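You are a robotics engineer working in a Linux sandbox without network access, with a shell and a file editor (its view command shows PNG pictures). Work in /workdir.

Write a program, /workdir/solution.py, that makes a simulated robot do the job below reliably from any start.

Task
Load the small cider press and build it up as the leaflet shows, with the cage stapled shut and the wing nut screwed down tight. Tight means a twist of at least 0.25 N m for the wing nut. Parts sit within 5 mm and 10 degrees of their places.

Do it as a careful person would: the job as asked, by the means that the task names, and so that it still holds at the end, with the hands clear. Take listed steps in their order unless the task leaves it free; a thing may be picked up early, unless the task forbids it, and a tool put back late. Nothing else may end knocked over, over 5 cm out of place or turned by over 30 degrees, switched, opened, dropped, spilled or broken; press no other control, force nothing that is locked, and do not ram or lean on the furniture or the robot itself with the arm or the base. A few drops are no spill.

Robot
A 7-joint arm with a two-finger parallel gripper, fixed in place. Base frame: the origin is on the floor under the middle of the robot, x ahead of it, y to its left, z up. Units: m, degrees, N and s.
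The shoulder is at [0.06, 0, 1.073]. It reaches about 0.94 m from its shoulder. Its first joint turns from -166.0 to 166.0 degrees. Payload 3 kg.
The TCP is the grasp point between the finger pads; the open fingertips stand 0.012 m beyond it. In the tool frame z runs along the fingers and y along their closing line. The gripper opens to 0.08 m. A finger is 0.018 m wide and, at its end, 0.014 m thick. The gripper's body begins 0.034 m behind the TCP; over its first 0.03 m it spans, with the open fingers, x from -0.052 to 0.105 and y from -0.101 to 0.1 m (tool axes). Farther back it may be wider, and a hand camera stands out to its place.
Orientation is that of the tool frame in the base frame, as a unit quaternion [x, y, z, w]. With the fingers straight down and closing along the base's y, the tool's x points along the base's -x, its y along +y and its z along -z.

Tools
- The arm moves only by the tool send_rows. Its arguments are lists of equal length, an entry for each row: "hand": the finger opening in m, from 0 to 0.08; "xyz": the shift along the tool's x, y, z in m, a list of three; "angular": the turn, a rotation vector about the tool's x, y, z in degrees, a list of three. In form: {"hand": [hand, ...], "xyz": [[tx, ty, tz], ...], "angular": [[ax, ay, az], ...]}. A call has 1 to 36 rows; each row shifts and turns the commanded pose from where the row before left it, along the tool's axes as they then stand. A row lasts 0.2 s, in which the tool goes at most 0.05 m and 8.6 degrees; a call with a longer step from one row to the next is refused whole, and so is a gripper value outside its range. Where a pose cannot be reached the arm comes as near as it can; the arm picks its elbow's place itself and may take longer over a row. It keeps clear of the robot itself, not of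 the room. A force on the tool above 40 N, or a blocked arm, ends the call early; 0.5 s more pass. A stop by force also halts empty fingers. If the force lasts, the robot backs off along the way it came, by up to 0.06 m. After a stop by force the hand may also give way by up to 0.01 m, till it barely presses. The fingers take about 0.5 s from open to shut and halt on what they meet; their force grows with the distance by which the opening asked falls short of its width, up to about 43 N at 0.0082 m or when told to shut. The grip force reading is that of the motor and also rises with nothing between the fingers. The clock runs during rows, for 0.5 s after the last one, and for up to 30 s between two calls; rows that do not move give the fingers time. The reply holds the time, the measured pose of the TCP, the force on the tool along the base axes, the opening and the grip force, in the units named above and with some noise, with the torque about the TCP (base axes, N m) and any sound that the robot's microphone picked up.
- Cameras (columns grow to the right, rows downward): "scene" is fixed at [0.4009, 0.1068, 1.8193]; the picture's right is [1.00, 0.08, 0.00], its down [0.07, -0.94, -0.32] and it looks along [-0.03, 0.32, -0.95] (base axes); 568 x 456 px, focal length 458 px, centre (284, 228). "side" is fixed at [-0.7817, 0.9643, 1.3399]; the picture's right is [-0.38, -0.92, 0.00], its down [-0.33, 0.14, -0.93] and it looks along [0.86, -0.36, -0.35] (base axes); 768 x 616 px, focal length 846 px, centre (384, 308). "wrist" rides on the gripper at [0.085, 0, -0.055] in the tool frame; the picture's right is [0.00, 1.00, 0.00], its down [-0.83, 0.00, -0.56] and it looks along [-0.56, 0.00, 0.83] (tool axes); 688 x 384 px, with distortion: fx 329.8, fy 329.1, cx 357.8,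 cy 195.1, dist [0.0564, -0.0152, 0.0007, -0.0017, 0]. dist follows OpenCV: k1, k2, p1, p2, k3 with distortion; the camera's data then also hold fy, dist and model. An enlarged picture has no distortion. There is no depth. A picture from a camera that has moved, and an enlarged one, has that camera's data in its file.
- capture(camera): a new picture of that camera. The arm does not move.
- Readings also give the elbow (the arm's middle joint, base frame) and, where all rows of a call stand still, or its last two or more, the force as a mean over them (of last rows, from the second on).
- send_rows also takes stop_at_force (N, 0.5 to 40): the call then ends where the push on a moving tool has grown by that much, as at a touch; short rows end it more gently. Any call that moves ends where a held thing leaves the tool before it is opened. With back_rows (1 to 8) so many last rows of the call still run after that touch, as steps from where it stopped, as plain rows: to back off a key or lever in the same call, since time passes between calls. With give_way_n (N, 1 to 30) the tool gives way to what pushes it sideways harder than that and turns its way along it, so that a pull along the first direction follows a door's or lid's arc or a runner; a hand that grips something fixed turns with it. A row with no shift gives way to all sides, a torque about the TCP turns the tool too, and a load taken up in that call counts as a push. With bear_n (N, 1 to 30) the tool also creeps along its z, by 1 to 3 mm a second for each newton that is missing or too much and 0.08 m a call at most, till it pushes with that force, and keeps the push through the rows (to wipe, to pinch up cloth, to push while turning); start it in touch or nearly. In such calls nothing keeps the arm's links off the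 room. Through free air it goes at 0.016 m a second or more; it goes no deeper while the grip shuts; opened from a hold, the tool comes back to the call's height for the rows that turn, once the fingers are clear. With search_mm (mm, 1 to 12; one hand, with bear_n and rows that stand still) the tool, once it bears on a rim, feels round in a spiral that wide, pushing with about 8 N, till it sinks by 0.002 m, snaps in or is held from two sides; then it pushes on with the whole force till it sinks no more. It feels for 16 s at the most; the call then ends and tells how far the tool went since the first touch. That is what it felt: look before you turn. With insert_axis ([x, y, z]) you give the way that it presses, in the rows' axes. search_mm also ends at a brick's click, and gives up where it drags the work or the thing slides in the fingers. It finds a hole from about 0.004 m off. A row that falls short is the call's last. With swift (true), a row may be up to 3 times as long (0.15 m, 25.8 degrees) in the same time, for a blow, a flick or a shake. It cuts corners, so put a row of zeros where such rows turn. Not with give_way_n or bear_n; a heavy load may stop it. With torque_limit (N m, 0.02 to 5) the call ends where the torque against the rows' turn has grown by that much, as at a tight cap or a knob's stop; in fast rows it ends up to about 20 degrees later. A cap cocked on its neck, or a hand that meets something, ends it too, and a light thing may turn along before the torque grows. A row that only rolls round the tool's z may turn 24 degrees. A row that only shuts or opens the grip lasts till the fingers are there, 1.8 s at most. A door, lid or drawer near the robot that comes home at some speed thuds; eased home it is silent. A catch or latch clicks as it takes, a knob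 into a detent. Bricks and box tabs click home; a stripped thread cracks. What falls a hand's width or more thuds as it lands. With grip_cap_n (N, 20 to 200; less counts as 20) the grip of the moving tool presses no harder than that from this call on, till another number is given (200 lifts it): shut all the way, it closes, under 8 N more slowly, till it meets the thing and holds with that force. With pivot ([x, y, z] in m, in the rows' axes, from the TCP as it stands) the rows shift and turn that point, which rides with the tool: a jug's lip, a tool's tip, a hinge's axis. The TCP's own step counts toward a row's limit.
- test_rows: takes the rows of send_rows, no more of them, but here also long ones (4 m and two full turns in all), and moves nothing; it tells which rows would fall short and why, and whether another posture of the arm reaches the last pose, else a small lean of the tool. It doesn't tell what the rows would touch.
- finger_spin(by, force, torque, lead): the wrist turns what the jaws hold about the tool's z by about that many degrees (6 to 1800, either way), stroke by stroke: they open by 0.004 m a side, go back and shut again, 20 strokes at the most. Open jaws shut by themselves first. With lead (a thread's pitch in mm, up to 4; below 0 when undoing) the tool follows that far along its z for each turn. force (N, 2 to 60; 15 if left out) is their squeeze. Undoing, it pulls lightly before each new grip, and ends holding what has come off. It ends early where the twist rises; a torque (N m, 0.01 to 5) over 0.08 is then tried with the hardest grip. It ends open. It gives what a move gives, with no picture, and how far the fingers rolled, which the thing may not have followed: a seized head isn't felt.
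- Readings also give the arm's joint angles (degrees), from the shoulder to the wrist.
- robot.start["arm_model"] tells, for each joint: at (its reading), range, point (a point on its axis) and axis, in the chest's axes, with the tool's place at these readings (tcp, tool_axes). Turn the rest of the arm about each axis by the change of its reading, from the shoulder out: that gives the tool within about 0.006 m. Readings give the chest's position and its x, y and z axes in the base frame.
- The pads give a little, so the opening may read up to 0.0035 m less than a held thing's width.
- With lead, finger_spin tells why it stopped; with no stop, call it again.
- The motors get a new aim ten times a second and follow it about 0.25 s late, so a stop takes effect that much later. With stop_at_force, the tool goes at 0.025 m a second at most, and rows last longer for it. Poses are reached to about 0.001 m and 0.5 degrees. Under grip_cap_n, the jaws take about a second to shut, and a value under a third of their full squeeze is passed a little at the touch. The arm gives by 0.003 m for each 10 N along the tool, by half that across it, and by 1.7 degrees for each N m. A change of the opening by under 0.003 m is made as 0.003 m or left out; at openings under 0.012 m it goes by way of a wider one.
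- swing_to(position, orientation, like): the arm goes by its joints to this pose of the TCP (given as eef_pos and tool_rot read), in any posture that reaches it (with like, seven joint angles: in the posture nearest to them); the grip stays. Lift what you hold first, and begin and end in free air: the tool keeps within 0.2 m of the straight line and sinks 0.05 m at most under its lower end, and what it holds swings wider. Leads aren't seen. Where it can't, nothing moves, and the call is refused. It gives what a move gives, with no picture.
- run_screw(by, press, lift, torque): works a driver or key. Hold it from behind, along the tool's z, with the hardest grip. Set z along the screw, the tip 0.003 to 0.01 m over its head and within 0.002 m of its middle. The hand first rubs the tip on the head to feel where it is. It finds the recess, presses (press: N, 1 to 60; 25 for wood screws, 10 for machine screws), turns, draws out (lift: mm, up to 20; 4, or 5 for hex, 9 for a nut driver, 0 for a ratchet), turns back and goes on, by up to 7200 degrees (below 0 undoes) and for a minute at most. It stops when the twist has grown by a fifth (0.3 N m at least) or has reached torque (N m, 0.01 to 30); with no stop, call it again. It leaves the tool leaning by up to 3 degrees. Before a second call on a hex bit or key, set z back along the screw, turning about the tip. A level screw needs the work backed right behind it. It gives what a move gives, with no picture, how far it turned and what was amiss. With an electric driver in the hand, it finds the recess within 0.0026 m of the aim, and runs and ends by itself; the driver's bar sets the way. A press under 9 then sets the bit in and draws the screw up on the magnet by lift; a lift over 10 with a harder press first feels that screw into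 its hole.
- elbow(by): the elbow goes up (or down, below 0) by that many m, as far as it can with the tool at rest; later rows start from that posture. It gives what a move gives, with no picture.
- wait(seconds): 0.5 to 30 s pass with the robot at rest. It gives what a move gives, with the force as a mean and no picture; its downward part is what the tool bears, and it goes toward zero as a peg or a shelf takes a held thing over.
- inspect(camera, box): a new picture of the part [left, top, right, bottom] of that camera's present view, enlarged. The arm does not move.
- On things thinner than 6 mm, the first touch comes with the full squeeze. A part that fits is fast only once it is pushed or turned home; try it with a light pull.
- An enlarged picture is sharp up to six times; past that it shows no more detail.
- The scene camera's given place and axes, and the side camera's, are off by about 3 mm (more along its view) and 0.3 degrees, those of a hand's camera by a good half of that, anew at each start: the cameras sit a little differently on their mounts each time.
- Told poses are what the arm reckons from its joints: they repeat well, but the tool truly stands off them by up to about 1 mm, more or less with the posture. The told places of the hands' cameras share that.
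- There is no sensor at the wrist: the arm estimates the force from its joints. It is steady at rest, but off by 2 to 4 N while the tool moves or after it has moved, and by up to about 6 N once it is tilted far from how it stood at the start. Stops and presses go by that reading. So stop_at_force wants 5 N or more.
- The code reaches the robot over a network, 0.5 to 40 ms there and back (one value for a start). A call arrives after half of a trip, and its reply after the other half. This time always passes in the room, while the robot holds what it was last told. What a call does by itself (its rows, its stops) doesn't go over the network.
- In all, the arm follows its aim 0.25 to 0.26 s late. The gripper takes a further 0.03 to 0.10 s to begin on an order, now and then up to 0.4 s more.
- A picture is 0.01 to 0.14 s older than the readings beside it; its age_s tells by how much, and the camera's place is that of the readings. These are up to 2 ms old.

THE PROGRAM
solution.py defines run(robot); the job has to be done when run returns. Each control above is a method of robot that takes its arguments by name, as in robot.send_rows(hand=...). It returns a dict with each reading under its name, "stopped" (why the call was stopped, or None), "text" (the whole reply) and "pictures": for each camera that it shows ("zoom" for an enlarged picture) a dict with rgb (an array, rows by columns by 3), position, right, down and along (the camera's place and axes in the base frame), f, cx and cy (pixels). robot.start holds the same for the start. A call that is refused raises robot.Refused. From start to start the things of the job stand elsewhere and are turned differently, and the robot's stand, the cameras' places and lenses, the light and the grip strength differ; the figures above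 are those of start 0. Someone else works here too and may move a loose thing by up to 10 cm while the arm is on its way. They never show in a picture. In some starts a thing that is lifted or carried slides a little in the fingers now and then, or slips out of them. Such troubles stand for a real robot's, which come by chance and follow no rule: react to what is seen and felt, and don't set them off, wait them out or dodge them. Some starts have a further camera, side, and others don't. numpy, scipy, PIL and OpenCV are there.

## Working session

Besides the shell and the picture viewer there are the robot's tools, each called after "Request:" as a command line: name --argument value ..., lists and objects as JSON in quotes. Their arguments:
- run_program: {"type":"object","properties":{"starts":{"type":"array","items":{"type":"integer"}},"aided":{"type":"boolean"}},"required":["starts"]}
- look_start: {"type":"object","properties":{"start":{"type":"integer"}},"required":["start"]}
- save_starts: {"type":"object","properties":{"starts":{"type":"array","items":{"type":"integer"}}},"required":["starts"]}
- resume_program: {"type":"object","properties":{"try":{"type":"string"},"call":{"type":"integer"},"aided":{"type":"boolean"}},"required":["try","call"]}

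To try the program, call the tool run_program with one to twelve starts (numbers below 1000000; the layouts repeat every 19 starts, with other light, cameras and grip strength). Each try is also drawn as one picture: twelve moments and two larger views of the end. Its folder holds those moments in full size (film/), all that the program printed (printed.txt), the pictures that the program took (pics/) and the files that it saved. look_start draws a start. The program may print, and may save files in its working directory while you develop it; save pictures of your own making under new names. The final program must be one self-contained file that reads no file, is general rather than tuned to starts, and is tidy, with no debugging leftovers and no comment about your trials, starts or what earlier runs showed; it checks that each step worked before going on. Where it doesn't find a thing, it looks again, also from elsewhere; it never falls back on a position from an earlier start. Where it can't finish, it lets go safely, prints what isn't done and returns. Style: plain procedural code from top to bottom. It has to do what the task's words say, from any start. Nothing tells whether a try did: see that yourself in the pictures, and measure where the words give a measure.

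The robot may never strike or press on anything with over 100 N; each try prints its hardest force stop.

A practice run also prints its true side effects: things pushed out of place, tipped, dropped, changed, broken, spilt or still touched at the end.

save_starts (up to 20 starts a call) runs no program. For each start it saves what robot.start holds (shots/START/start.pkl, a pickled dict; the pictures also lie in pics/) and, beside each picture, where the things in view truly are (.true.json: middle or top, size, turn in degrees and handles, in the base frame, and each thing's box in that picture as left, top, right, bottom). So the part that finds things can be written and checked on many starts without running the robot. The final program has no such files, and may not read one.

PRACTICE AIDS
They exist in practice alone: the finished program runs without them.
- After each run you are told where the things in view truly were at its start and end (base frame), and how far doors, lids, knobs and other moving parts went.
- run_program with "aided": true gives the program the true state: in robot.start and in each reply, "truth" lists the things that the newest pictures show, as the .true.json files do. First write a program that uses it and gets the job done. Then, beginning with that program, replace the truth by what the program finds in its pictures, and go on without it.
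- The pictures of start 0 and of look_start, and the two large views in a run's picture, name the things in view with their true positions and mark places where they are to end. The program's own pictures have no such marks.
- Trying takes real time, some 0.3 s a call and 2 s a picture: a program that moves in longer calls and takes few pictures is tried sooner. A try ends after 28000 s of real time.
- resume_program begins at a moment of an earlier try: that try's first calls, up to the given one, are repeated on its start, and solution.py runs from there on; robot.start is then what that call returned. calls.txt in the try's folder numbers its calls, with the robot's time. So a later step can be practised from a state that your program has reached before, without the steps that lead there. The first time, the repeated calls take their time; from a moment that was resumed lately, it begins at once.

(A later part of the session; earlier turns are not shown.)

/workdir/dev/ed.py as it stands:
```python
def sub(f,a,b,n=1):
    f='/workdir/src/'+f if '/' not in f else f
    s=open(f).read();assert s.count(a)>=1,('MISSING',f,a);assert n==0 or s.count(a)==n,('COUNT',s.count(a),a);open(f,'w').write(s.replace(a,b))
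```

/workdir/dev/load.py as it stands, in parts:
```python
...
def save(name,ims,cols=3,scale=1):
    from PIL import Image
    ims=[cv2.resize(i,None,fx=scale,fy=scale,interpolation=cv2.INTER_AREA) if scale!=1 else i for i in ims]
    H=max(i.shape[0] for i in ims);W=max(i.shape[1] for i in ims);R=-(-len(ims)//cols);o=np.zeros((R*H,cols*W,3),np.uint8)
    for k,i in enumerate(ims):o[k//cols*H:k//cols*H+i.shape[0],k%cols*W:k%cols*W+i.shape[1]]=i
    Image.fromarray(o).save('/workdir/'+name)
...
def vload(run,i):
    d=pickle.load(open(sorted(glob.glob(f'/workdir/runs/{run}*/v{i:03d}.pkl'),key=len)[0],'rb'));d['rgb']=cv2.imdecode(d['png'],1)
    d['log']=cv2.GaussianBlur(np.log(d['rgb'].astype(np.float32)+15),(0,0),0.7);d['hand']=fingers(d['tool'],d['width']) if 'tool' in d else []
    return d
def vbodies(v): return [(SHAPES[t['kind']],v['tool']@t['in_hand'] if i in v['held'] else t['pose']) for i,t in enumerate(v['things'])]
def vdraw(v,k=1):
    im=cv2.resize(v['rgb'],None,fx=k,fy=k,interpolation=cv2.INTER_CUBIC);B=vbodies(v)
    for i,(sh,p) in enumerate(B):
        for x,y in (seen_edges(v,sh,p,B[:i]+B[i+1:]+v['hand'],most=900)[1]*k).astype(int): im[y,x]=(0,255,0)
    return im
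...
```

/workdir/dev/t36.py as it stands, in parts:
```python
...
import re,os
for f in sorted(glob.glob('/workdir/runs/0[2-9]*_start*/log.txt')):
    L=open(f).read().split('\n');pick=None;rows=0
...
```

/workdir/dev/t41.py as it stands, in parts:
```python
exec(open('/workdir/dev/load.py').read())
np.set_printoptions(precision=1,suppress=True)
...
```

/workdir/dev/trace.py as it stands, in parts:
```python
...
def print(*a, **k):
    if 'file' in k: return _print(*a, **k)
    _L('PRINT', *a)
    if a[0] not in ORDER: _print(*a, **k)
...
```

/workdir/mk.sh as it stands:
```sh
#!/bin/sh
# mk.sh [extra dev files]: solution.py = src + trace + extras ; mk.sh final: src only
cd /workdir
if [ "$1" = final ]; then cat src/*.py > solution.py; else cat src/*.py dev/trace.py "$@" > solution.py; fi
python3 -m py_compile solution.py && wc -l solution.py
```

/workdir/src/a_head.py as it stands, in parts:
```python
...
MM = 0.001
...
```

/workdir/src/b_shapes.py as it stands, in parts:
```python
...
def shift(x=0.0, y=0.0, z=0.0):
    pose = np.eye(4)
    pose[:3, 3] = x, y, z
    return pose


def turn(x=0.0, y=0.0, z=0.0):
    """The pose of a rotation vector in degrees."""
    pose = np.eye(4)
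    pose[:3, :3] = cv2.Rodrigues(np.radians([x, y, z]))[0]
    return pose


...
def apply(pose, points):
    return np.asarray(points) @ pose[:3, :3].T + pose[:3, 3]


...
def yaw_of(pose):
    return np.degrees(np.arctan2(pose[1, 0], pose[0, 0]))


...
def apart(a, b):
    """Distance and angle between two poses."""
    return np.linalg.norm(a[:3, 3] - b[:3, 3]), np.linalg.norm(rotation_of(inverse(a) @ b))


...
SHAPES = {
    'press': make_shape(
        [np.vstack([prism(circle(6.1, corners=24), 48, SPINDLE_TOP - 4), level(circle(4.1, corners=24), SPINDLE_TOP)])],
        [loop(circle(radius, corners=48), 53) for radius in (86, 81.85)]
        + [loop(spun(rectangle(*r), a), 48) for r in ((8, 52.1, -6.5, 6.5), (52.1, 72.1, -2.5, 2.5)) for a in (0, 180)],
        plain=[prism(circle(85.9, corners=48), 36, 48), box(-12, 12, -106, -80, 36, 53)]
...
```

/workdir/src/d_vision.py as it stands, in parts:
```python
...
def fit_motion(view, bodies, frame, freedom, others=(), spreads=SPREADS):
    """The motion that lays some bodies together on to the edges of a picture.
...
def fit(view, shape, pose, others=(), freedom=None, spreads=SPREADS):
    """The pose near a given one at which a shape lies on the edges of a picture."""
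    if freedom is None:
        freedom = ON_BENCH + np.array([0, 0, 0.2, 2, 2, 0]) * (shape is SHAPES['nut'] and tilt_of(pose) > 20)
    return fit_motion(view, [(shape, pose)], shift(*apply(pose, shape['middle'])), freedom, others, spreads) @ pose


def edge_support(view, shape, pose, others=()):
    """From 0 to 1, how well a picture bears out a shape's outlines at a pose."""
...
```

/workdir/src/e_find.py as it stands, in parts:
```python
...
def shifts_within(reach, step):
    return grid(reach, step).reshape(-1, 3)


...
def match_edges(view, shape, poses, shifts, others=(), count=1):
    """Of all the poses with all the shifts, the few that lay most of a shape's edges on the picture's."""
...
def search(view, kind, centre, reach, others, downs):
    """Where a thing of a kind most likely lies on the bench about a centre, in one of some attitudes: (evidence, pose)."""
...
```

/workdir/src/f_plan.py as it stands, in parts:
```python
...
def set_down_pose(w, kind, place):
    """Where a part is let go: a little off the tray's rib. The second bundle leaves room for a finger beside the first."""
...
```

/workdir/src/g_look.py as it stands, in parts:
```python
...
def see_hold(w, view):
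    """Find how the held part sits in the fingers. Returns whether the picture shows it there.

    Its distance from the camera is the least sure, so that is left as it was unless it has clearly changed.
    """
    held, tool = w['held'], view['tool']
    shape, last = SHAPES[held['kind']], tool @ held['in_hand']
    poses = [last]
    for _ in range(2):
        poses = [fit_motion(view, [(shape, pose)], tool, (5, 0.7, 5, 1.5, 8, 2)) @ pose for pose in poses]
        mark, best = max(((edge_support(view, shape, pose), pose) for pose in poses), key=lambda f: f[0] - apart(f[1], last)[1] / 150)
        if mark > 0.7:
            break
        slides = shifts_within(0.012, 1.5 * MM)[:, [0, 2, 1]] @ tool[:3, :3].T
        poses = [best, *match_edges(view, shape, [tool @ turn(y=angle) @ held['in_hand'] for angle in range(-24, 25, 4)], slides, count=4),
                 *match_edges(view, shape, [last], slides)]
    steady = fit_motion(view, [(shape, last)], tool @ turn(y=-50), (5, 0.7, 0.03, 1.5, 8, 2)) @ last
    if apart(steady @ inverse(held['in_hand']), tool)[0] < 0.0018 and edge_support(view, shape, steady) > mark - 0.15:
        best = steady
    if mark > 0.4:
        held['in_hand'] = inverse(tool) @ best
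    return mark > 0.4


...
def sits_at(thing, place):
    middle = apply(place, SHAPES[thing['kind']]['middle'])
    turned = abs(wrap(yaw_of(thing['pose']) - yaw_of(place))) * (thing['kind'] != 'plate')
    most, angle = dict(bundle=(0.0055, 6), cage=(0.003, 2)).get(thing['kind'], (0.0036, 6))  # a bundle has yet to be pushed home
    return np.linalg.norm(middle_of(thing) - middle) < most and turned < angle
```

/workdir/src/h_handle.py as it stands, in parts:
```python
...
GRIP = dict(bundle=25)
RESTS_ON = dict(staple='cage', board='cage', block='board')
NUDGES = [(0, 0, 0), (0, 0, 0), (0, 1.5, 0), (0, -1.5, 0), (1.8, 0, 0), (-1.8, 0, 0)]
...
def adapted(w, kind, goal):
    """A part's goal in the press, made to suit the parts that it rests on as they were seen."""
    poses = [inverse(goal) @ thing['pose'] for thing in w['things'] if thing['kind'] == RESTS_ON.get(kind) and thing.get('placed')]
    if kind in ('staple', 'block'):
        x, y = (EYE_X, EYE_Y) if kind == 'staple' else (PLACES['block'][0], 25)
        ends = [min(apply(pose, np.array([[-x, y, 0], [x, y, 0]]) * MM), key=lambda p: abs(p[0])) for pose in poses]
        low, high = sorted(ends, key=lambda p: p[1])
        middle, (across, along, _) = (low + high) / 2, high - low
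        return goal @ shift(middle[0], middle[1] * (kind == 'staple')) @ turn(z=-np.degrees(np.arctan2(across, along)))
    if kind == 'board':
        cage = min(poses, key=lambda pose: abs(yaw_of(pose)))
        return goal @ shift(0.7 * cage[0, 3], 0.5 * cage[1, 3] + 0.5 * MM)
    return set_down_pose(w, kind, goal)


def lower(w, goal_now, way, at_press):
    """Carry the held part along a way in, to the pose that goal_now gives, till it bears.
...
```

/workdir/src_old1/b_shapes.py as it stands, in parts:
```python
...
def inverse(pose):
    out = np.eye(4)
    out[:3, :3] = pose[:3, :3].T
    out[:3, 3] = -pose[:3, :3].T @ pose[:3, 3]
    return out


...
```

View /workdir/a.png

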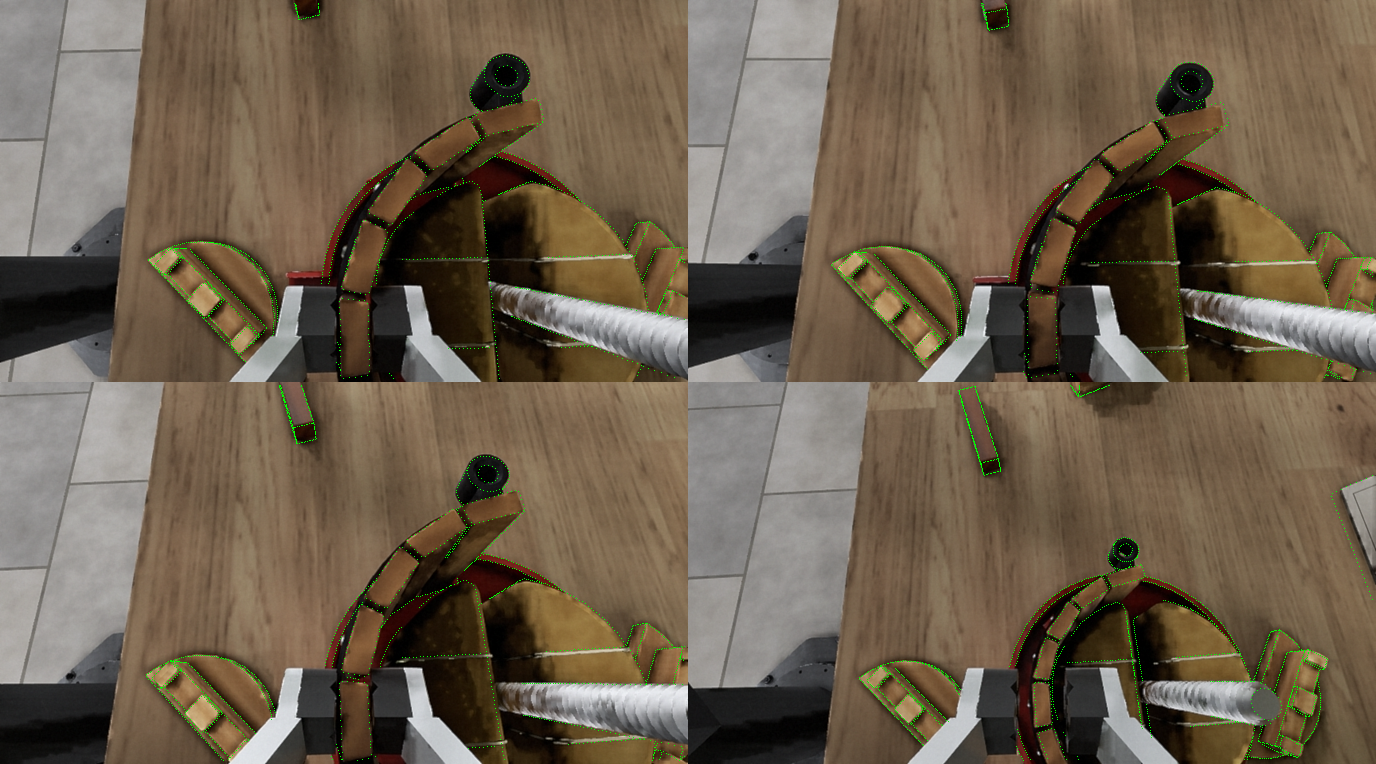

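```bash
cd /workdir && export OMP_NUM_THREADS=1 OPENBLAS_NUM_THREADS=1 && cat > dev/t42.py <<'E'
exec(open('/workdir/dev/load.py').read())
import re,collections
np.set_printoptions(precision=1,suppress=True)
D=collections.defaultdict(list);R=collections.defaultdict(list)
for d in sorted(glob.glob('/workdir/runs/05[01]_start*')):
    run=d.split('/')[-1]; prev=None
    for line in open(d+'/log.txt'):
        if '== pick' in line: prev=None
        m=re.search(r'hold v(\d+) True',line)
        if not m: continue
        v=vload(run,int(m[1])); t=v['things'][v['held'][0]]; sh=SHAPES[t['kind']]; last=v['tool']@t['in_hand']
        p=last
        for _ in range(2): p=fit_motion(v,[(sh,p)],v['tool'],(5,0.7,5,1.5,8,2))@p
        st=fit_motion(v,[(sh,last)],v['tool']@turn(y=-50),(5,0.7,0.03,1.5,8,2))@last
        a,b=edge_support(v,sh,p),edge_support(v,sh,st)
        h=inverse(v['tool'])@p; gap=apart(p@inverse(t['in_hand']),st@inverse(t['in_hand']))[0]/MM
        rel=apart(inverse(h),inverse(prev))[0]/MM if prev is not None else np.nan
        dz=(apply(p,sh['middle'])-apply(st,sh['middle']))[2]/MM
        prev=h; D[t['kind']].append(gap); R[t['kind']].append(rel)
        if gap>1.8 or rel>1.5: print(run[-2:],m[1],t['kind'],'gap %.1f dz %.1f rel %.1f marks %.2f %.2f'%(gap,dz,rel,a,b))
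for k in D: print(k,len(D[k]),np.percentile(D[k],[50,90,97]),np.nanpercentile(R[k],[50,90,97]))
E
python3 dev/t42.py > /tmp/o.txt; wc -l /tmp/o.txt; tail -7 /tmp/o.txt; head -70 /tmp/o.txt
```

```text
148 /tmp/o.txt
bundle 73 [0.9 1.5 3. ] [0.4 0.7 4.4]
cage 100 [0.6 1.5 3.5] [0.3 1.8 3.1]
staple 95 [1.9 3.9 4.1] [0.5 1.4 1.7]
board 94 [0.5 1.  1.3] [0.5 1.1 1.4]
block 82 [2.6 4.7 5.3] [2.2 5.2 6.6]
plate 41 [0.2 2.1 4.1] [0.2 0.6 2.8]
nut 39 [0.4 1.1 2.1] [0.3 1.8 2.7]
57 37 staple gap 3.1 dz 2.2 rel nan marks 0.91 0.83
57 38 staple gap 2.9 dz 1.7 rel 0.2 marks 0.86 0.80
57 58 block gap 5.5 dz -1.4 rel 5.2 marks 0.90 0.90
57 62 block gap 4.9 dz -1.0 rel nan marks 0.94 0.92
57 63 block gap 2.4 dz 0.6 rel 7.3 marks 0.90 0.88
57 74 nut gap 3.4 dz 1.6 rel 2.4 marks 0.86 0.87
58 8 bundle gap 3.3 dz -1.2 rel 2.7 marks 0.90 0.75
58 62 staple gap 2.1 dz 0.9 rel 0.9 marks 0.84 0.81
58 90 block gap 5.4 dz -0.9 rel nan marks 0.93 0.91
58 91 block gap 1.5 dz 0.4 rel 6.9 marks 0.92 0.92
58 95 block gap 4.5 dz -0.7 rel nan marks 0.96 0.95
58 96 block gap 0.7 dz 0.2 rel 5.2 marks 0.91 0.92
58 115 nut gap 2.2 dz -0.4 rel nan marks 0.80 0.76
58 116 nut gap 0.9 dz 0.8 rel 3.0 marks 0.87 0.86
59 33 staple gap 3.0 dz 0.9 rel 1.8 marks 0.84 0.77
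59 38 staple gap 3.2 dz 3.0 rel 1.5 marks 0.81 0.76
59 39 staple gap 3.7 dz 3.5 rel 0.7 marks 0.94 0.89
59 54 block gap 0.9 dz 0.1 rel 2.2 marks 0.94 0.93
59 59 block gap 2.1 dz 1.2 rel 1.6 marks 0.88 0.86
60 27 staple gap 2.9 dz 1.3 rel nan marks 0.89 0.82
60 28 staple gap 3.9 dz 1.7 rel 1.0 marks 0.87 0.78
60 33 staple gap 2.2 dz 1.3 rel 0.5 marks 0.87 0.85
60 50 block gap 3.3 dz -0.6 rel nan marks 0.95 0.95
60 51 block gap 1.7 dz 0.2 rel 5.2 marks 0.90 0.89
60 55 block gap 2.2 dz -0.3 rel nan marks 0.96 0.95
60 56 block gap 0.1 dz -0.0 rel 2.1 marks 0.90 0.89
61 58 block gap 4.7 dz -1.0 rel nan marks 0.97 0.95
61 59 block gap 2.8 dz -0.8 rel 1.9 marks 0.93 0.91
62 17 cage gap 6.0 dz -5.1 rel nan marks 0.60 0.58
62 22 cage gap 1.3 dz 0.8 rel 1.9 marks 0.82 0.80
62 27 cage gap 1.5 dz 0.6 rel 1.8 marks 0.81 0.77
62 42 staple gap 1.0 dz 0.6 rel 1.6 marks 0.92 0.91
62 66 block gap 3.0 dz -0.5 rel nan marks 0.98 0.97
62 71 plate gap 2.1 dz 2.1 rel nan marks 0.91 0.90
62 72 plate gap 2.1 dz -2.1 rel 4.2 marks 0.86 0.84
62 73 plate gap 4.1 dz -4.1 rel 2.0 marks 0.90 0.78
62 74 plate gap 4.1 dz -4.1 rel 0.3 marks 0.91 0.80
62 75 plate gap 4.2 dz -4.1 rel 0.2 marks 0.89 0.80
62 76 plate gap 3.9 dz -3.9 rel 0.5 marks 0.91 0.82
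63 28 staple gap 2.2 dz 0.9 rel 0.9 marks 0.85 0.82
63 32 staple gap 1.9 dz 1.2 rel nan marks 0.88 0.89
63 47 block gap 3.1 dz -0.5 rel nan marks 0.96 0.95
63 48 block gap 3.9 dz -0.7 rel 0.8 marks 0.92 0.90
63 52 block gap 3.9 dz -3.7 rel nan marks 0.56 0.53
63 53 block gap 3.2 dz -2.2 rel 0.6 marks 0.58 0.58
63 57 block gap 3.6 dz -0.6 rel nan marks 0.95 0.94
63 58 block gap 0.2 dz 0.1 rel 3.8 marks 0.93 0.93
64 23 cage gap 0.6 dz -0.5 rel 1.5 marks 0.87 0.84
64 50 block gap 3.2 dz -0.5 rel nan marks 0.96 0.96
64 55 block gap 2.8 dz -0.7 rel nan marks 0.91 0.96
65 27 staple gap 2.9 dz 1.3 rel nan marks 0.84 0.76
65 28 staple gap 2.8 dz 1.2 rel 0.1 marks 0.88 0.83
65 32 staple gap 4.1 dz 1.8 rel nan marks 0.85 0.77
65 33 staple gap 4.2 dz 1.7 rel 0.1 marks 0.87 0.74
65 37 staple gap 3.8 dz 1.7 rel nan marks 0.87 0.76
65 38 staple gap 3.7 dz 1.5 rel 0.0 marks 0.87 0.75
65 42 staple gap 4.1 dz 1.8 rel nan marks 0.84 0.78
65 43 staple gap 4.0 dz 1.6 rel 0.0 marks 0.84 0.73
65 47 staple gap 4.0 dz 1.8 rel nan marks 0.84 0.76
65 48 staple gap 3.6 dz 1.5 rel 0.3 marks 0.86 0.77
65 52 staple gap 3.5 dz 1.5 rel nan marks 0.85 0.77
65 53 staple gap 3.7 dz 1.5 rel 0.2 marks 0.87 0.75
65 57 staple gap 4.0 dz 1.8 rel nan marks 0.86 0.74
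65 58 staple gap 3.7 dz 1.5 rel 0.2 marks 0.88 0.77
65 62 staple gap 4.3 dz 2.0 rel nan marks 0.83 0.75
65 63 staple gap 4.0 dz 1.7 rel 0.3 marks 0.87 0.77
65 67 staple gap 4.1 dz 1.9 rel nan marks 0.86 0.77
65 68 staple gap 3.9 dz 1.6 rel 0.2 marks 0.87 0.75
65 72 staple gap 3.5 dz 1.6 rel nan marks 0.82 0.73
65 73 staple gap 3.4 dz 1.4 rel 0.0 marks 0.85 0.76
```

```bash
cd /workdir && ls runs/051_start65 | grep -v "^[vw][0-9]\|^fail"; ls runs/051_start65/film | head -30; awk -F'[][ ]' '$2>=520 && $2<=575' runs/051_start65/log.txt | grep -v "elbow" | sed 's/ M \[[^]]*\]//; s/ q \[.*//; s/ aside \[0. 0. 0.\]//; s/^\[\([0-9]*\) [0-9]*s\]/\1/' | cut -c1-170 | grep -v "  \. "
```

```text
calls.txt
film
film.png
log.txt
pics
printed.txt
solution.py
00_0s.png
01_47s.png
02_91s.png
03_124s.png
04_168s.png
05_242s.png
06_301s.png
07_417s.png
08_518s.png
09_639s.png
10_878s.png
11_946s.png
521 hold v127 True [0.  0.5 0. ] [ 0.1 -1.4 -0.4] 0.93 w 0.0172
523 hold v128 True [-0.6 -0.1 -0.8] [0.2 2.1 0.2] 0.89 w 0.0172
523 press v128 ['[0.1 0.6 0. ] [-0. -0.  0.]', '[ 0.5 -0.6  0. ] [ 0.  -0.   0.2]', '[-0.  1.  0.] [-0.   0.   0.1]']
527   ! send_rows {'stop_at_force': 8} ['stopped in row 5: the force on the tool changed by as much as was asked']
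531 press v129 ['[-0.1  0.2  0. ] [-0.  0.  0.]']
531 refit v129 block 0.89 [ 1.3 -0.3 -0. ] [ 0.  -0.   0.1]
531 PRINT block True [ 1.2 -0.2 -0. ] 0.7
531 == pick plate [0.563, -0.217, 0.75] at [ 0.  0. 22.] lean 0 skew (0, 0) cost 0.3 t 737.7
537 refit v130 plate 0.81 [ 1.5 -1.   0. ] [-0.  -0.   3.1]
539 refit v131 plate 0.83 [ 0.1 -0.   0. ] [-0.  -0.   4.4]
543 hold v132 True [0.  0.5 0. ] [-0.  -0.7  0.1] 0.77 w 0.028
545 hold v133 True [ 0. -0. -0.] [0.  0.6 0.2] 0.77 w 0.028
545 press v133 ['[ 0.1 -0.5  0. ] [ 0. -0.  0.]']
547   ! send_rows {'stop_at_force': 8} ['stopped in row 22: the force on the tool changed by as much as was asked']
551 press v134 ['[-0.2 -0.2  0. ] [ 0. -0.  0.]']
551 refit v134 plate 0.66 [-0.1  0.3  0. ] [0.  0.  0.9]
551 PRINT plate True [-0.1  0.3  0. ] 0.9
551 == pick nut [0.559, -0.422, 0.755] at [ 0.  0. 16.] lean 0 skew (0, 0) cost 0.1 t 769.9
556 refit v135 nut 0.8 [ 1.4 -2.9 -0. ] [0.  0.  1.1]
558 refit v136 nut 0.83 [-0.6 -0.1 -0. ] [ 0.  0. -2.]
563 hold v137 True [0.2 0.4 0.2] [ 0.5 -0.6  0.1] 0.85 w 0.0256
565 hold v138 True [ 0. -0.  0.] [-0.1  0.3  0.1] 0.87 w 0.0256
565 press v138 ['[-0.2  0.4  0. ] [-0.  0.  0.]']
569   ! send_rows {'stop_at_force': 8} ['stopped in row 8: the force on the tool changed by as much as was asked']
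572 == screw t 800.9
```

```bash
cd /workdir && export OMP_NUM_THREADS=1 OPENBLAS_NUM_THREADS=1 && cat > dev/t43.py <<'E'
exec(open('/workdir/dev/load.py').read())
import re
np.set_printoptions(precision=1,suppress=True)
run=sys.argv[1]
for i in map(int,sys.argv[2:]):
    v=vload(run,i); P=v['things'][0]['pose']; B=vbodies(v); out=[]
    for k,t in enumerate(v['things']):
        if t['kind']=='block' and k not in v['held'] and np.linalg.norm((t['pose']-P)[:2,3])<.05:
            o=B[:k]+B[k+1:]; p=t['pose']
            p=match_edges(v,SHAPES['block'],[p],shifts_within(.006,MM),o)[0]
            p=fit(v,SHAPES['block'],p,o); e=inverse(P)@p; out.append(((e[:2,3]/MM).round(1).tolist(),round(yaw_of(e),1),round(edge_support(v,SHAPES['block'],p,o),2)))
    print(i,out)
E
python3 dev/t43.py 051_start65 129 133 134 138 139 140 142 144 146 148 150 151 152; ls runs/051_start65/v1[45]*.pkl | tail -1
```

```text
129 [([-18.1, 3.1], np.float64(-179.6), 0.78), ([18.2, 0.5], np.float64(179.8), 0.76)]
133 [([-16.1, -5.3], np.float64(-175.1), 0.44), ([20.0, -5.4], np.float64(-179.1), 0.62)]
134 [([-18.5, 2.4], np.float64(-179.6), 0.74), ([18.8, -0.3], np.float64(-179.4), 0.77)]
138 [([-18.1, 2.9], np.float64(-179.6), 0.86), ([18.2, 0.5], np.float64(-178.9), 0.77)]
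139 [([-23.3, -5.9], np.float64(-179.7), 0.32), ([19.3, -0.4], np.float64(-179.3), 0.89)]
140 [([-18.5, 2.4], np.float64(-179.7), 0.8), ([21.0, 3.6], np.float64(169.9), 0.28)]
142 [([-18.2, 2.6], np.float64(-179.8), 0.81), ([19.1, 4.5], np.float64(-179.7), 0.57)]
144 [([-18.1, 2.5], np.float64(-179.8), 0.82), ([19.4, 5.7], np.float64(179.9), 0.57)]
146 [([-18.6, 2.5], np.float64(-179.8), 0.82), ([19.0, 4.6], np.float64(179.9), 0.61)]
148 [([-18.2, 2.6], np.float64(-179.8), 0.85), ([19.5, 3.1], np.float64(179.7), 0.66)]
150 [([-18.2, 2.9], np.float64(-179.8), 0.85), ([19.2, 2.0], np.float64(-179.8), 0.57)]
151 [([-17.9, 2.4], np.float64(-179.8), 0.85), ([18.9, 4.0], np.float64(-178.8), 0.65)]
152 [([-23.5, -6.2], np.float64(178.6), 0.35), ([19.2, 0.2], np.float64(-179.2), 0.86)]
runs/051_start65/v152.pkl
```

```bash
cd /workdir && export OMP_NUM_THREADS=1 OPENBLAS_NUM_THREADS=1 && grep "block" runs/051_start65/log.txt | grep "PRINT\|== pick\|refit" | tail -14 | cut -c1-140; python3 dev/t43.py 051_start65 118 119 120 121 128 129 2>&1 | sed 's/np.float64//g'; cat > /tmp/s.py <<'E'
exec(open('/workdir/dev/load.py').read())
save('a.png',[vdraw(vload('051_start65',i)) for i in (118,119,128,129)],2,1)
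E
python3 /tmp/s.py
```

```text
[468 959s] == pick block [0.62, -0.285, 0.75] at [  0. -30.  20.] lean 9 skew (0, 0) cost 1.0 aside [0. 0. 0.] t 646.1
[471 965s] refit v115 block 0.74 [0.4 0.6 0. ] [-0.   0.  -0.8]
[473 968s] refit v116 block 0.75 [-0.2  0.  -0. ] [0.  0.  0.4]
[488 995s] refit v119 block 0.8 [-0.7 -0.7  0. ] [-0.   0.  -1.4]
[488 995s] PRINT block True [-1.  -0.7  0. ] -0.3
[488 997s] == pick block [0.779, 0.441, 0.75] at [ 0.  0. 20.] lean 45 skew (35, 0) cost 4.1 aside [0. 0. 0.] t 677.0
[491 1003s] refit v120 block 0.67 [-2.3  0.6  0. ] [0.  0.  0.6]
[493 1007s] refit v121 block 0.86 [ 0.4  0.3 -0. ] [ 0.  -0.   0.4]
[508 1027s] refit v124 block 0.8 [0.  1.9 0. ] [0.  0.  0.7]
[508 1028s] == pick block [0.623, 0.241, 0.75] at [ 0. 38. 20.] lean 0 skew (0, 0) cost 0.9 aside [0. 0. 0.] t 706.9
[513 1033s] refit v125 block 0.68 [ 0.3 -1.3  0. ] [-0.  -0.  -0.8]
[515 1036s] refit v126 block 0.76 [-0.4 -0.1 -0. ] [-0.  -0.   0.4]
[531 1065s] refit v129 block 0.89 [ 1.3 -0.3 -0. ] [ 0.  -0.   0.1]
[531 1065s] PRINT block True [ 1.2 -0.2 -0. ] 0.7
118 []
119 [([-17.8, 1.0], (179.7), 0.8)]
Traceback (most recent call last):
  File "/workdir/dev/t43.py", line 10, in <module>
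    p=match_edges(v,SHAPES['block'],[p],shifts_within(.006,MM),o)[0]
      ~~~~~~~~~~~~~~~~~~~~~~~~~~~~~~~~~~~~~~~~~~~~~~~~~~~~~~~~~~~^^^
IndexError: list index out of range
```

View /workdir/a.png

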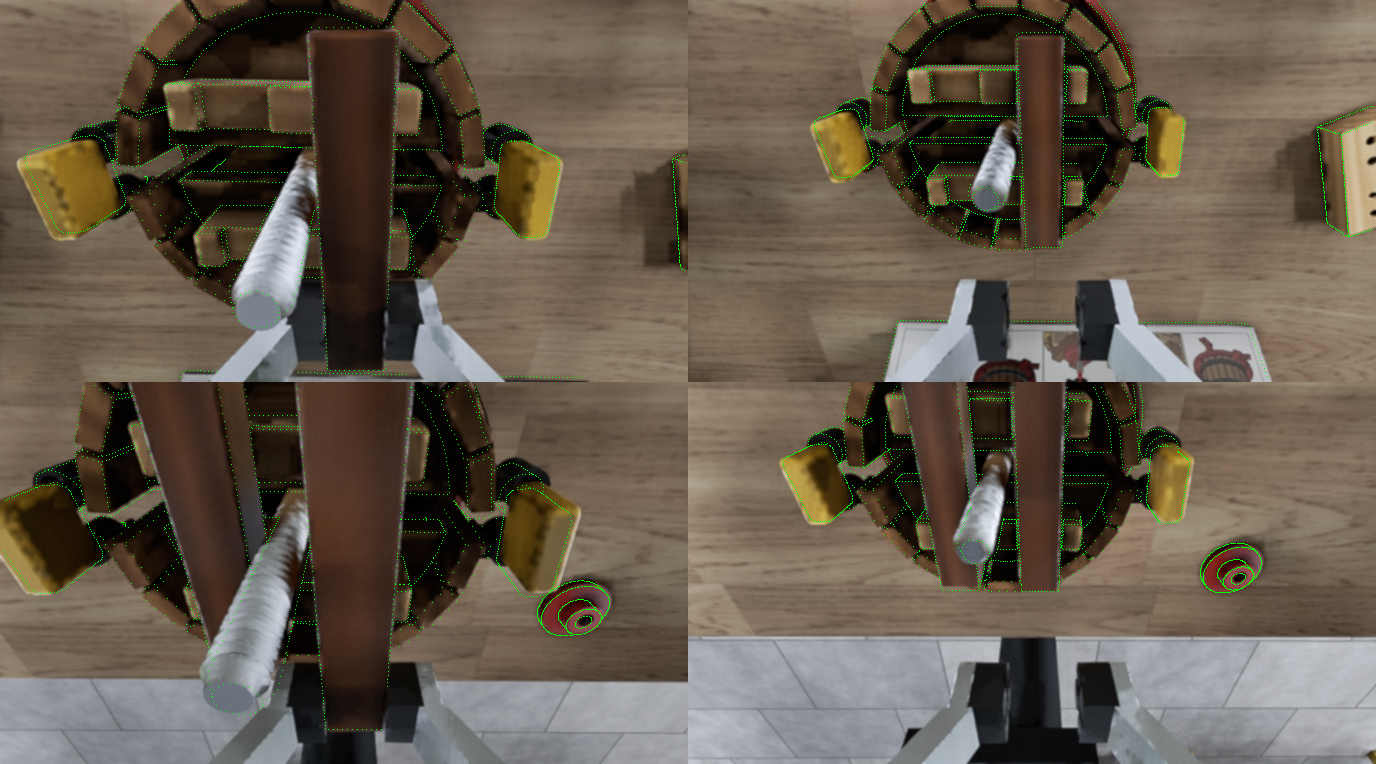

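```bash
cd /workdir && python3 - <<'E'
import sys; sys.path.insert(0,'dev')
from ed import sub
sub('g_look.py',"""    if apart(steady @ inverse(held['in_hand']), tool)[0] < 0.0018 and edge_support(view, shape, steady) > mark - 0.15:
""","""    sunk = apply(steady, shape['middle'])[2] - apply(best, shape['middle'])[2] > 0.002
    if apart(steady @ inverse(held['in_hand']), tool)[0] < 0.0018 and edge_support(view, shape, steady) > mark - (0.04 if sunk else 0.15):
""")
sub('g_look.py',"Its distance from the camera is the least sure, so that is left as it was unless it has clearly changed.","Its distance from the camera is the least sure, so that is left as it was unless it has clearly changed, as when the part sinks.")
sub('g_look.py',"most, angle = dict(bundle=(0.0055, 6), cage=(0.003, 2)).get(thing['kind'], (0.0036, 6))","most, angle = dict(bundle=(0.0055, 6), cage=(0.003, 2), staple=(0.0036, 8)).get(thing['kind'], (0.0036, 6))")
sub('h_handle.py',"RESTS_ON = dict(staple='cage', board='cage', block='board')","FITS_TO = dict(cage='cage', staple='cage', board='cage', block='board')")
sub('h_handle.py',"RESTS_ON","FITS_TO",2)
sub('h_handle.py',"""    \"\"\"A part's goal in the press, made to suit the parts that it rests on as they were seen.\"\"\"""","""    \"\"\"A part's goal in the press, made to suit the parts that it fits to as they were seen. A staple has some play in its eyes.\"\"\"""")
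sub('h_handle.py',"""        return goal @ shift(middle[0], middle[1] * (kind == 'staple')) @ turn(z=-np.degrees(np.arctan2(across, along)))
""","""        angle = -np.degrees(np.arctan2(across, along))
        if kind == 'staple':
            return goal @ shift(*middle[:2]) @ turn(z=angle - np.clip(angle / 2, -3, 3))
        return goal @ shift(middle[0]) @ turn(z=angle)
""")
sub('h_handle.py',"""    return set_down_pose(w, kind, goal)


def lower""","""    return set_down_pose(w, kind, goal) @ shift(0.6 * poses[0][0, 3] if poses else 0)


def lower""")
E
grep -n "def adapted" -A 22 src/h_handle.py; grep -n "adapted(" src/*.py
```

```text
81:def adapted(w, kind, goal):
82-    """A part's goal in the press, made to suit the parts that it fits to as they were seen. A staple has some play in its eyes."""
83-    poses = [inverse(goal) @ thing['pose'] for thing in w['things'] if thing['kind'] == FITS_TO.get(kind) and thing.get('placed')]
84-    if kind in ('staple', 'block'):
85-        x, y = (EYE_X, EYE_Y) if kind == 'staple' else (PLACES['block'][0], 25)
86-        ends = [min(apply(pose, np.array([[-x, y, 0], [x, y, 0]]) * MM), key=lambda p: abs(p[0])) for pose in poses]
87-        low, high = sorted(ends, key=lambda p: p[1])
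88-        middle, (across, along, _) = (low + high) / 2, high - low
89-        angle = -np.degrees(np.arctan2(across, along))
90-        if kind == 'staple':
91-            return goal @ shift(*middle[:2]) @ turn(z=angle - np.clip(angle / 2, -3, 3))
92-        return goal @ shift(middle[0]) @ turn(z=angle)
93-    if kind == 'board':
94-        cage = min(poses, key=lambda pose: abs(yaw_of(pose)))
95-        return goal @ shift(0.7 * cage[0, 3], 0.5 * cage[1, 3] + 0.5 * MM)
96-    return set_down_pose(w, kind, goal) @ shift(0.6 * poses[0][0, 3] if poses else 0)
97-
98-
99-def lower(w, goal_now, way, at_press):
100-    """Carry the held part along a way in, to the pose that goal_now gives, till it bears.
101-
102-    Where it bears too soon, it is lifted, looked at and tried again a little
103-    to one side. Returns whether it got all the way down.
src/h_handle.py:81:def adapted(w, kind, goal):
src/h_handle.py:215:    if not lower(w, lambda: adapted(w, kind, w['press']['pose'] @ place), WAYS_IN[kind], True):
src/h_handle.py:219:    thing.update(pose=adapted(w, kind, w['press']['pose'] @ place), placed=kind != 'nut')
```

```bash
cd /workdir && export OMP_NUM_THREADS=1 OPENBLAS_NUM_THREADS=1 && cat > dev/t44.py <<'E'
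exec(open('/workdir/dev/load.py').read())
import re
np.set_printoptions(precision=1,suppress=True)
for d in sorted(glob.glob('/workdir/runs/05[01]_start*')):
    run=d.split('/')[-1]
    for line in open(d+'/log.txt'):
        m=re.search(r'hold v(\d+) True',line)
        if not m: continue
        v=vload(run,int(m[1])); t=v['things'][v['held'][0]]; sh=SHAPES[t['kind']]; a=v['tool']@t['in_hand']
        see_hold(dict(held=t),v); b=v['tool']@t['in_hand']; dz=(apply(b,sh['middle'])-apply(a,sh['middle']))[2]/MM
        if dz<-1.8: print(run[-2:],m[1],t['kind'],round(dz,1),round(edge_support(v,sh,b),2),end=' | ')
E
python3 dev/t44.py; ./mk.sh
```

```text
58 8 bundle -2.1 0.75 | 58 47 cage -13.8 0.53 | 59 58 block -1.9 0.96 | 62 17 cage -18.1 0.87 | 62 26 cage -3.9 0.73 | 62 73 plate -4.0 0.9 | 62 74 plate -4.0 0.91 | 62 75 plate -3.9 0.89 | 62 76 plate -3.7 0.91 | 63 52 block -13.7 0.64 | 63 53 block -2.5 0.58 | 65 112 block -3.7 0.83 | 65 117 block -1.8 0.87 | 68 13 bundle -6.0 0.89 | 68 19 cage -2.9 0.86 | 68 20 cage -3.0 0.87 | 68 21 cage -2.8 0.86 | 68 22 cage -3.1 0.86 | 68 24 cage -8.5 0.83 | 68 70 block -2.3 0.94 | 72 13 bundle -7.2 0.86 | 2173 solution.py
```

```bash
cd /workdir && grep -h "hold v11[27] " runs/051_start65/log.txt; grep -h "hold v70 " runs/051_start68/log.txt; grep -h "hold v58 " runs/050_start59/log.txt; grep -h "hold v26 " runs/050_start62/log.txt;  grep -h "hold v8 " runs/050_start58/log.txt
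```

```text
[459 941s] hold v112 True [0.2 0.5 4.7] [ 0.2 -0.9 -0. ] 0.83 w 0.018
[478 974s] hold v117 True [0.5 0.8 0.6] [ 0.2 -2.5 -0.7] 0.87 w 0.0172
[311 709s] hold v70 True [0.3 0.  0.4] [ 0.4 -2.9  0. ] 0.94 w 0.0173
[254 546s] hold v58 True [ 0.3 -0.   0.4] [-0.1 -2.5  0.2] 0.96 w 0.0173
[121 251s] hold v26 True [ 0.4 -0.5  0.4] [ 1.1  0.3 -0.1] 0.61 w 0.0099
[46 104s] hold v8 True [0.6 0.1 0.7] [-0.9 -5.1 -1. ] 0.75 w 0.0455
```

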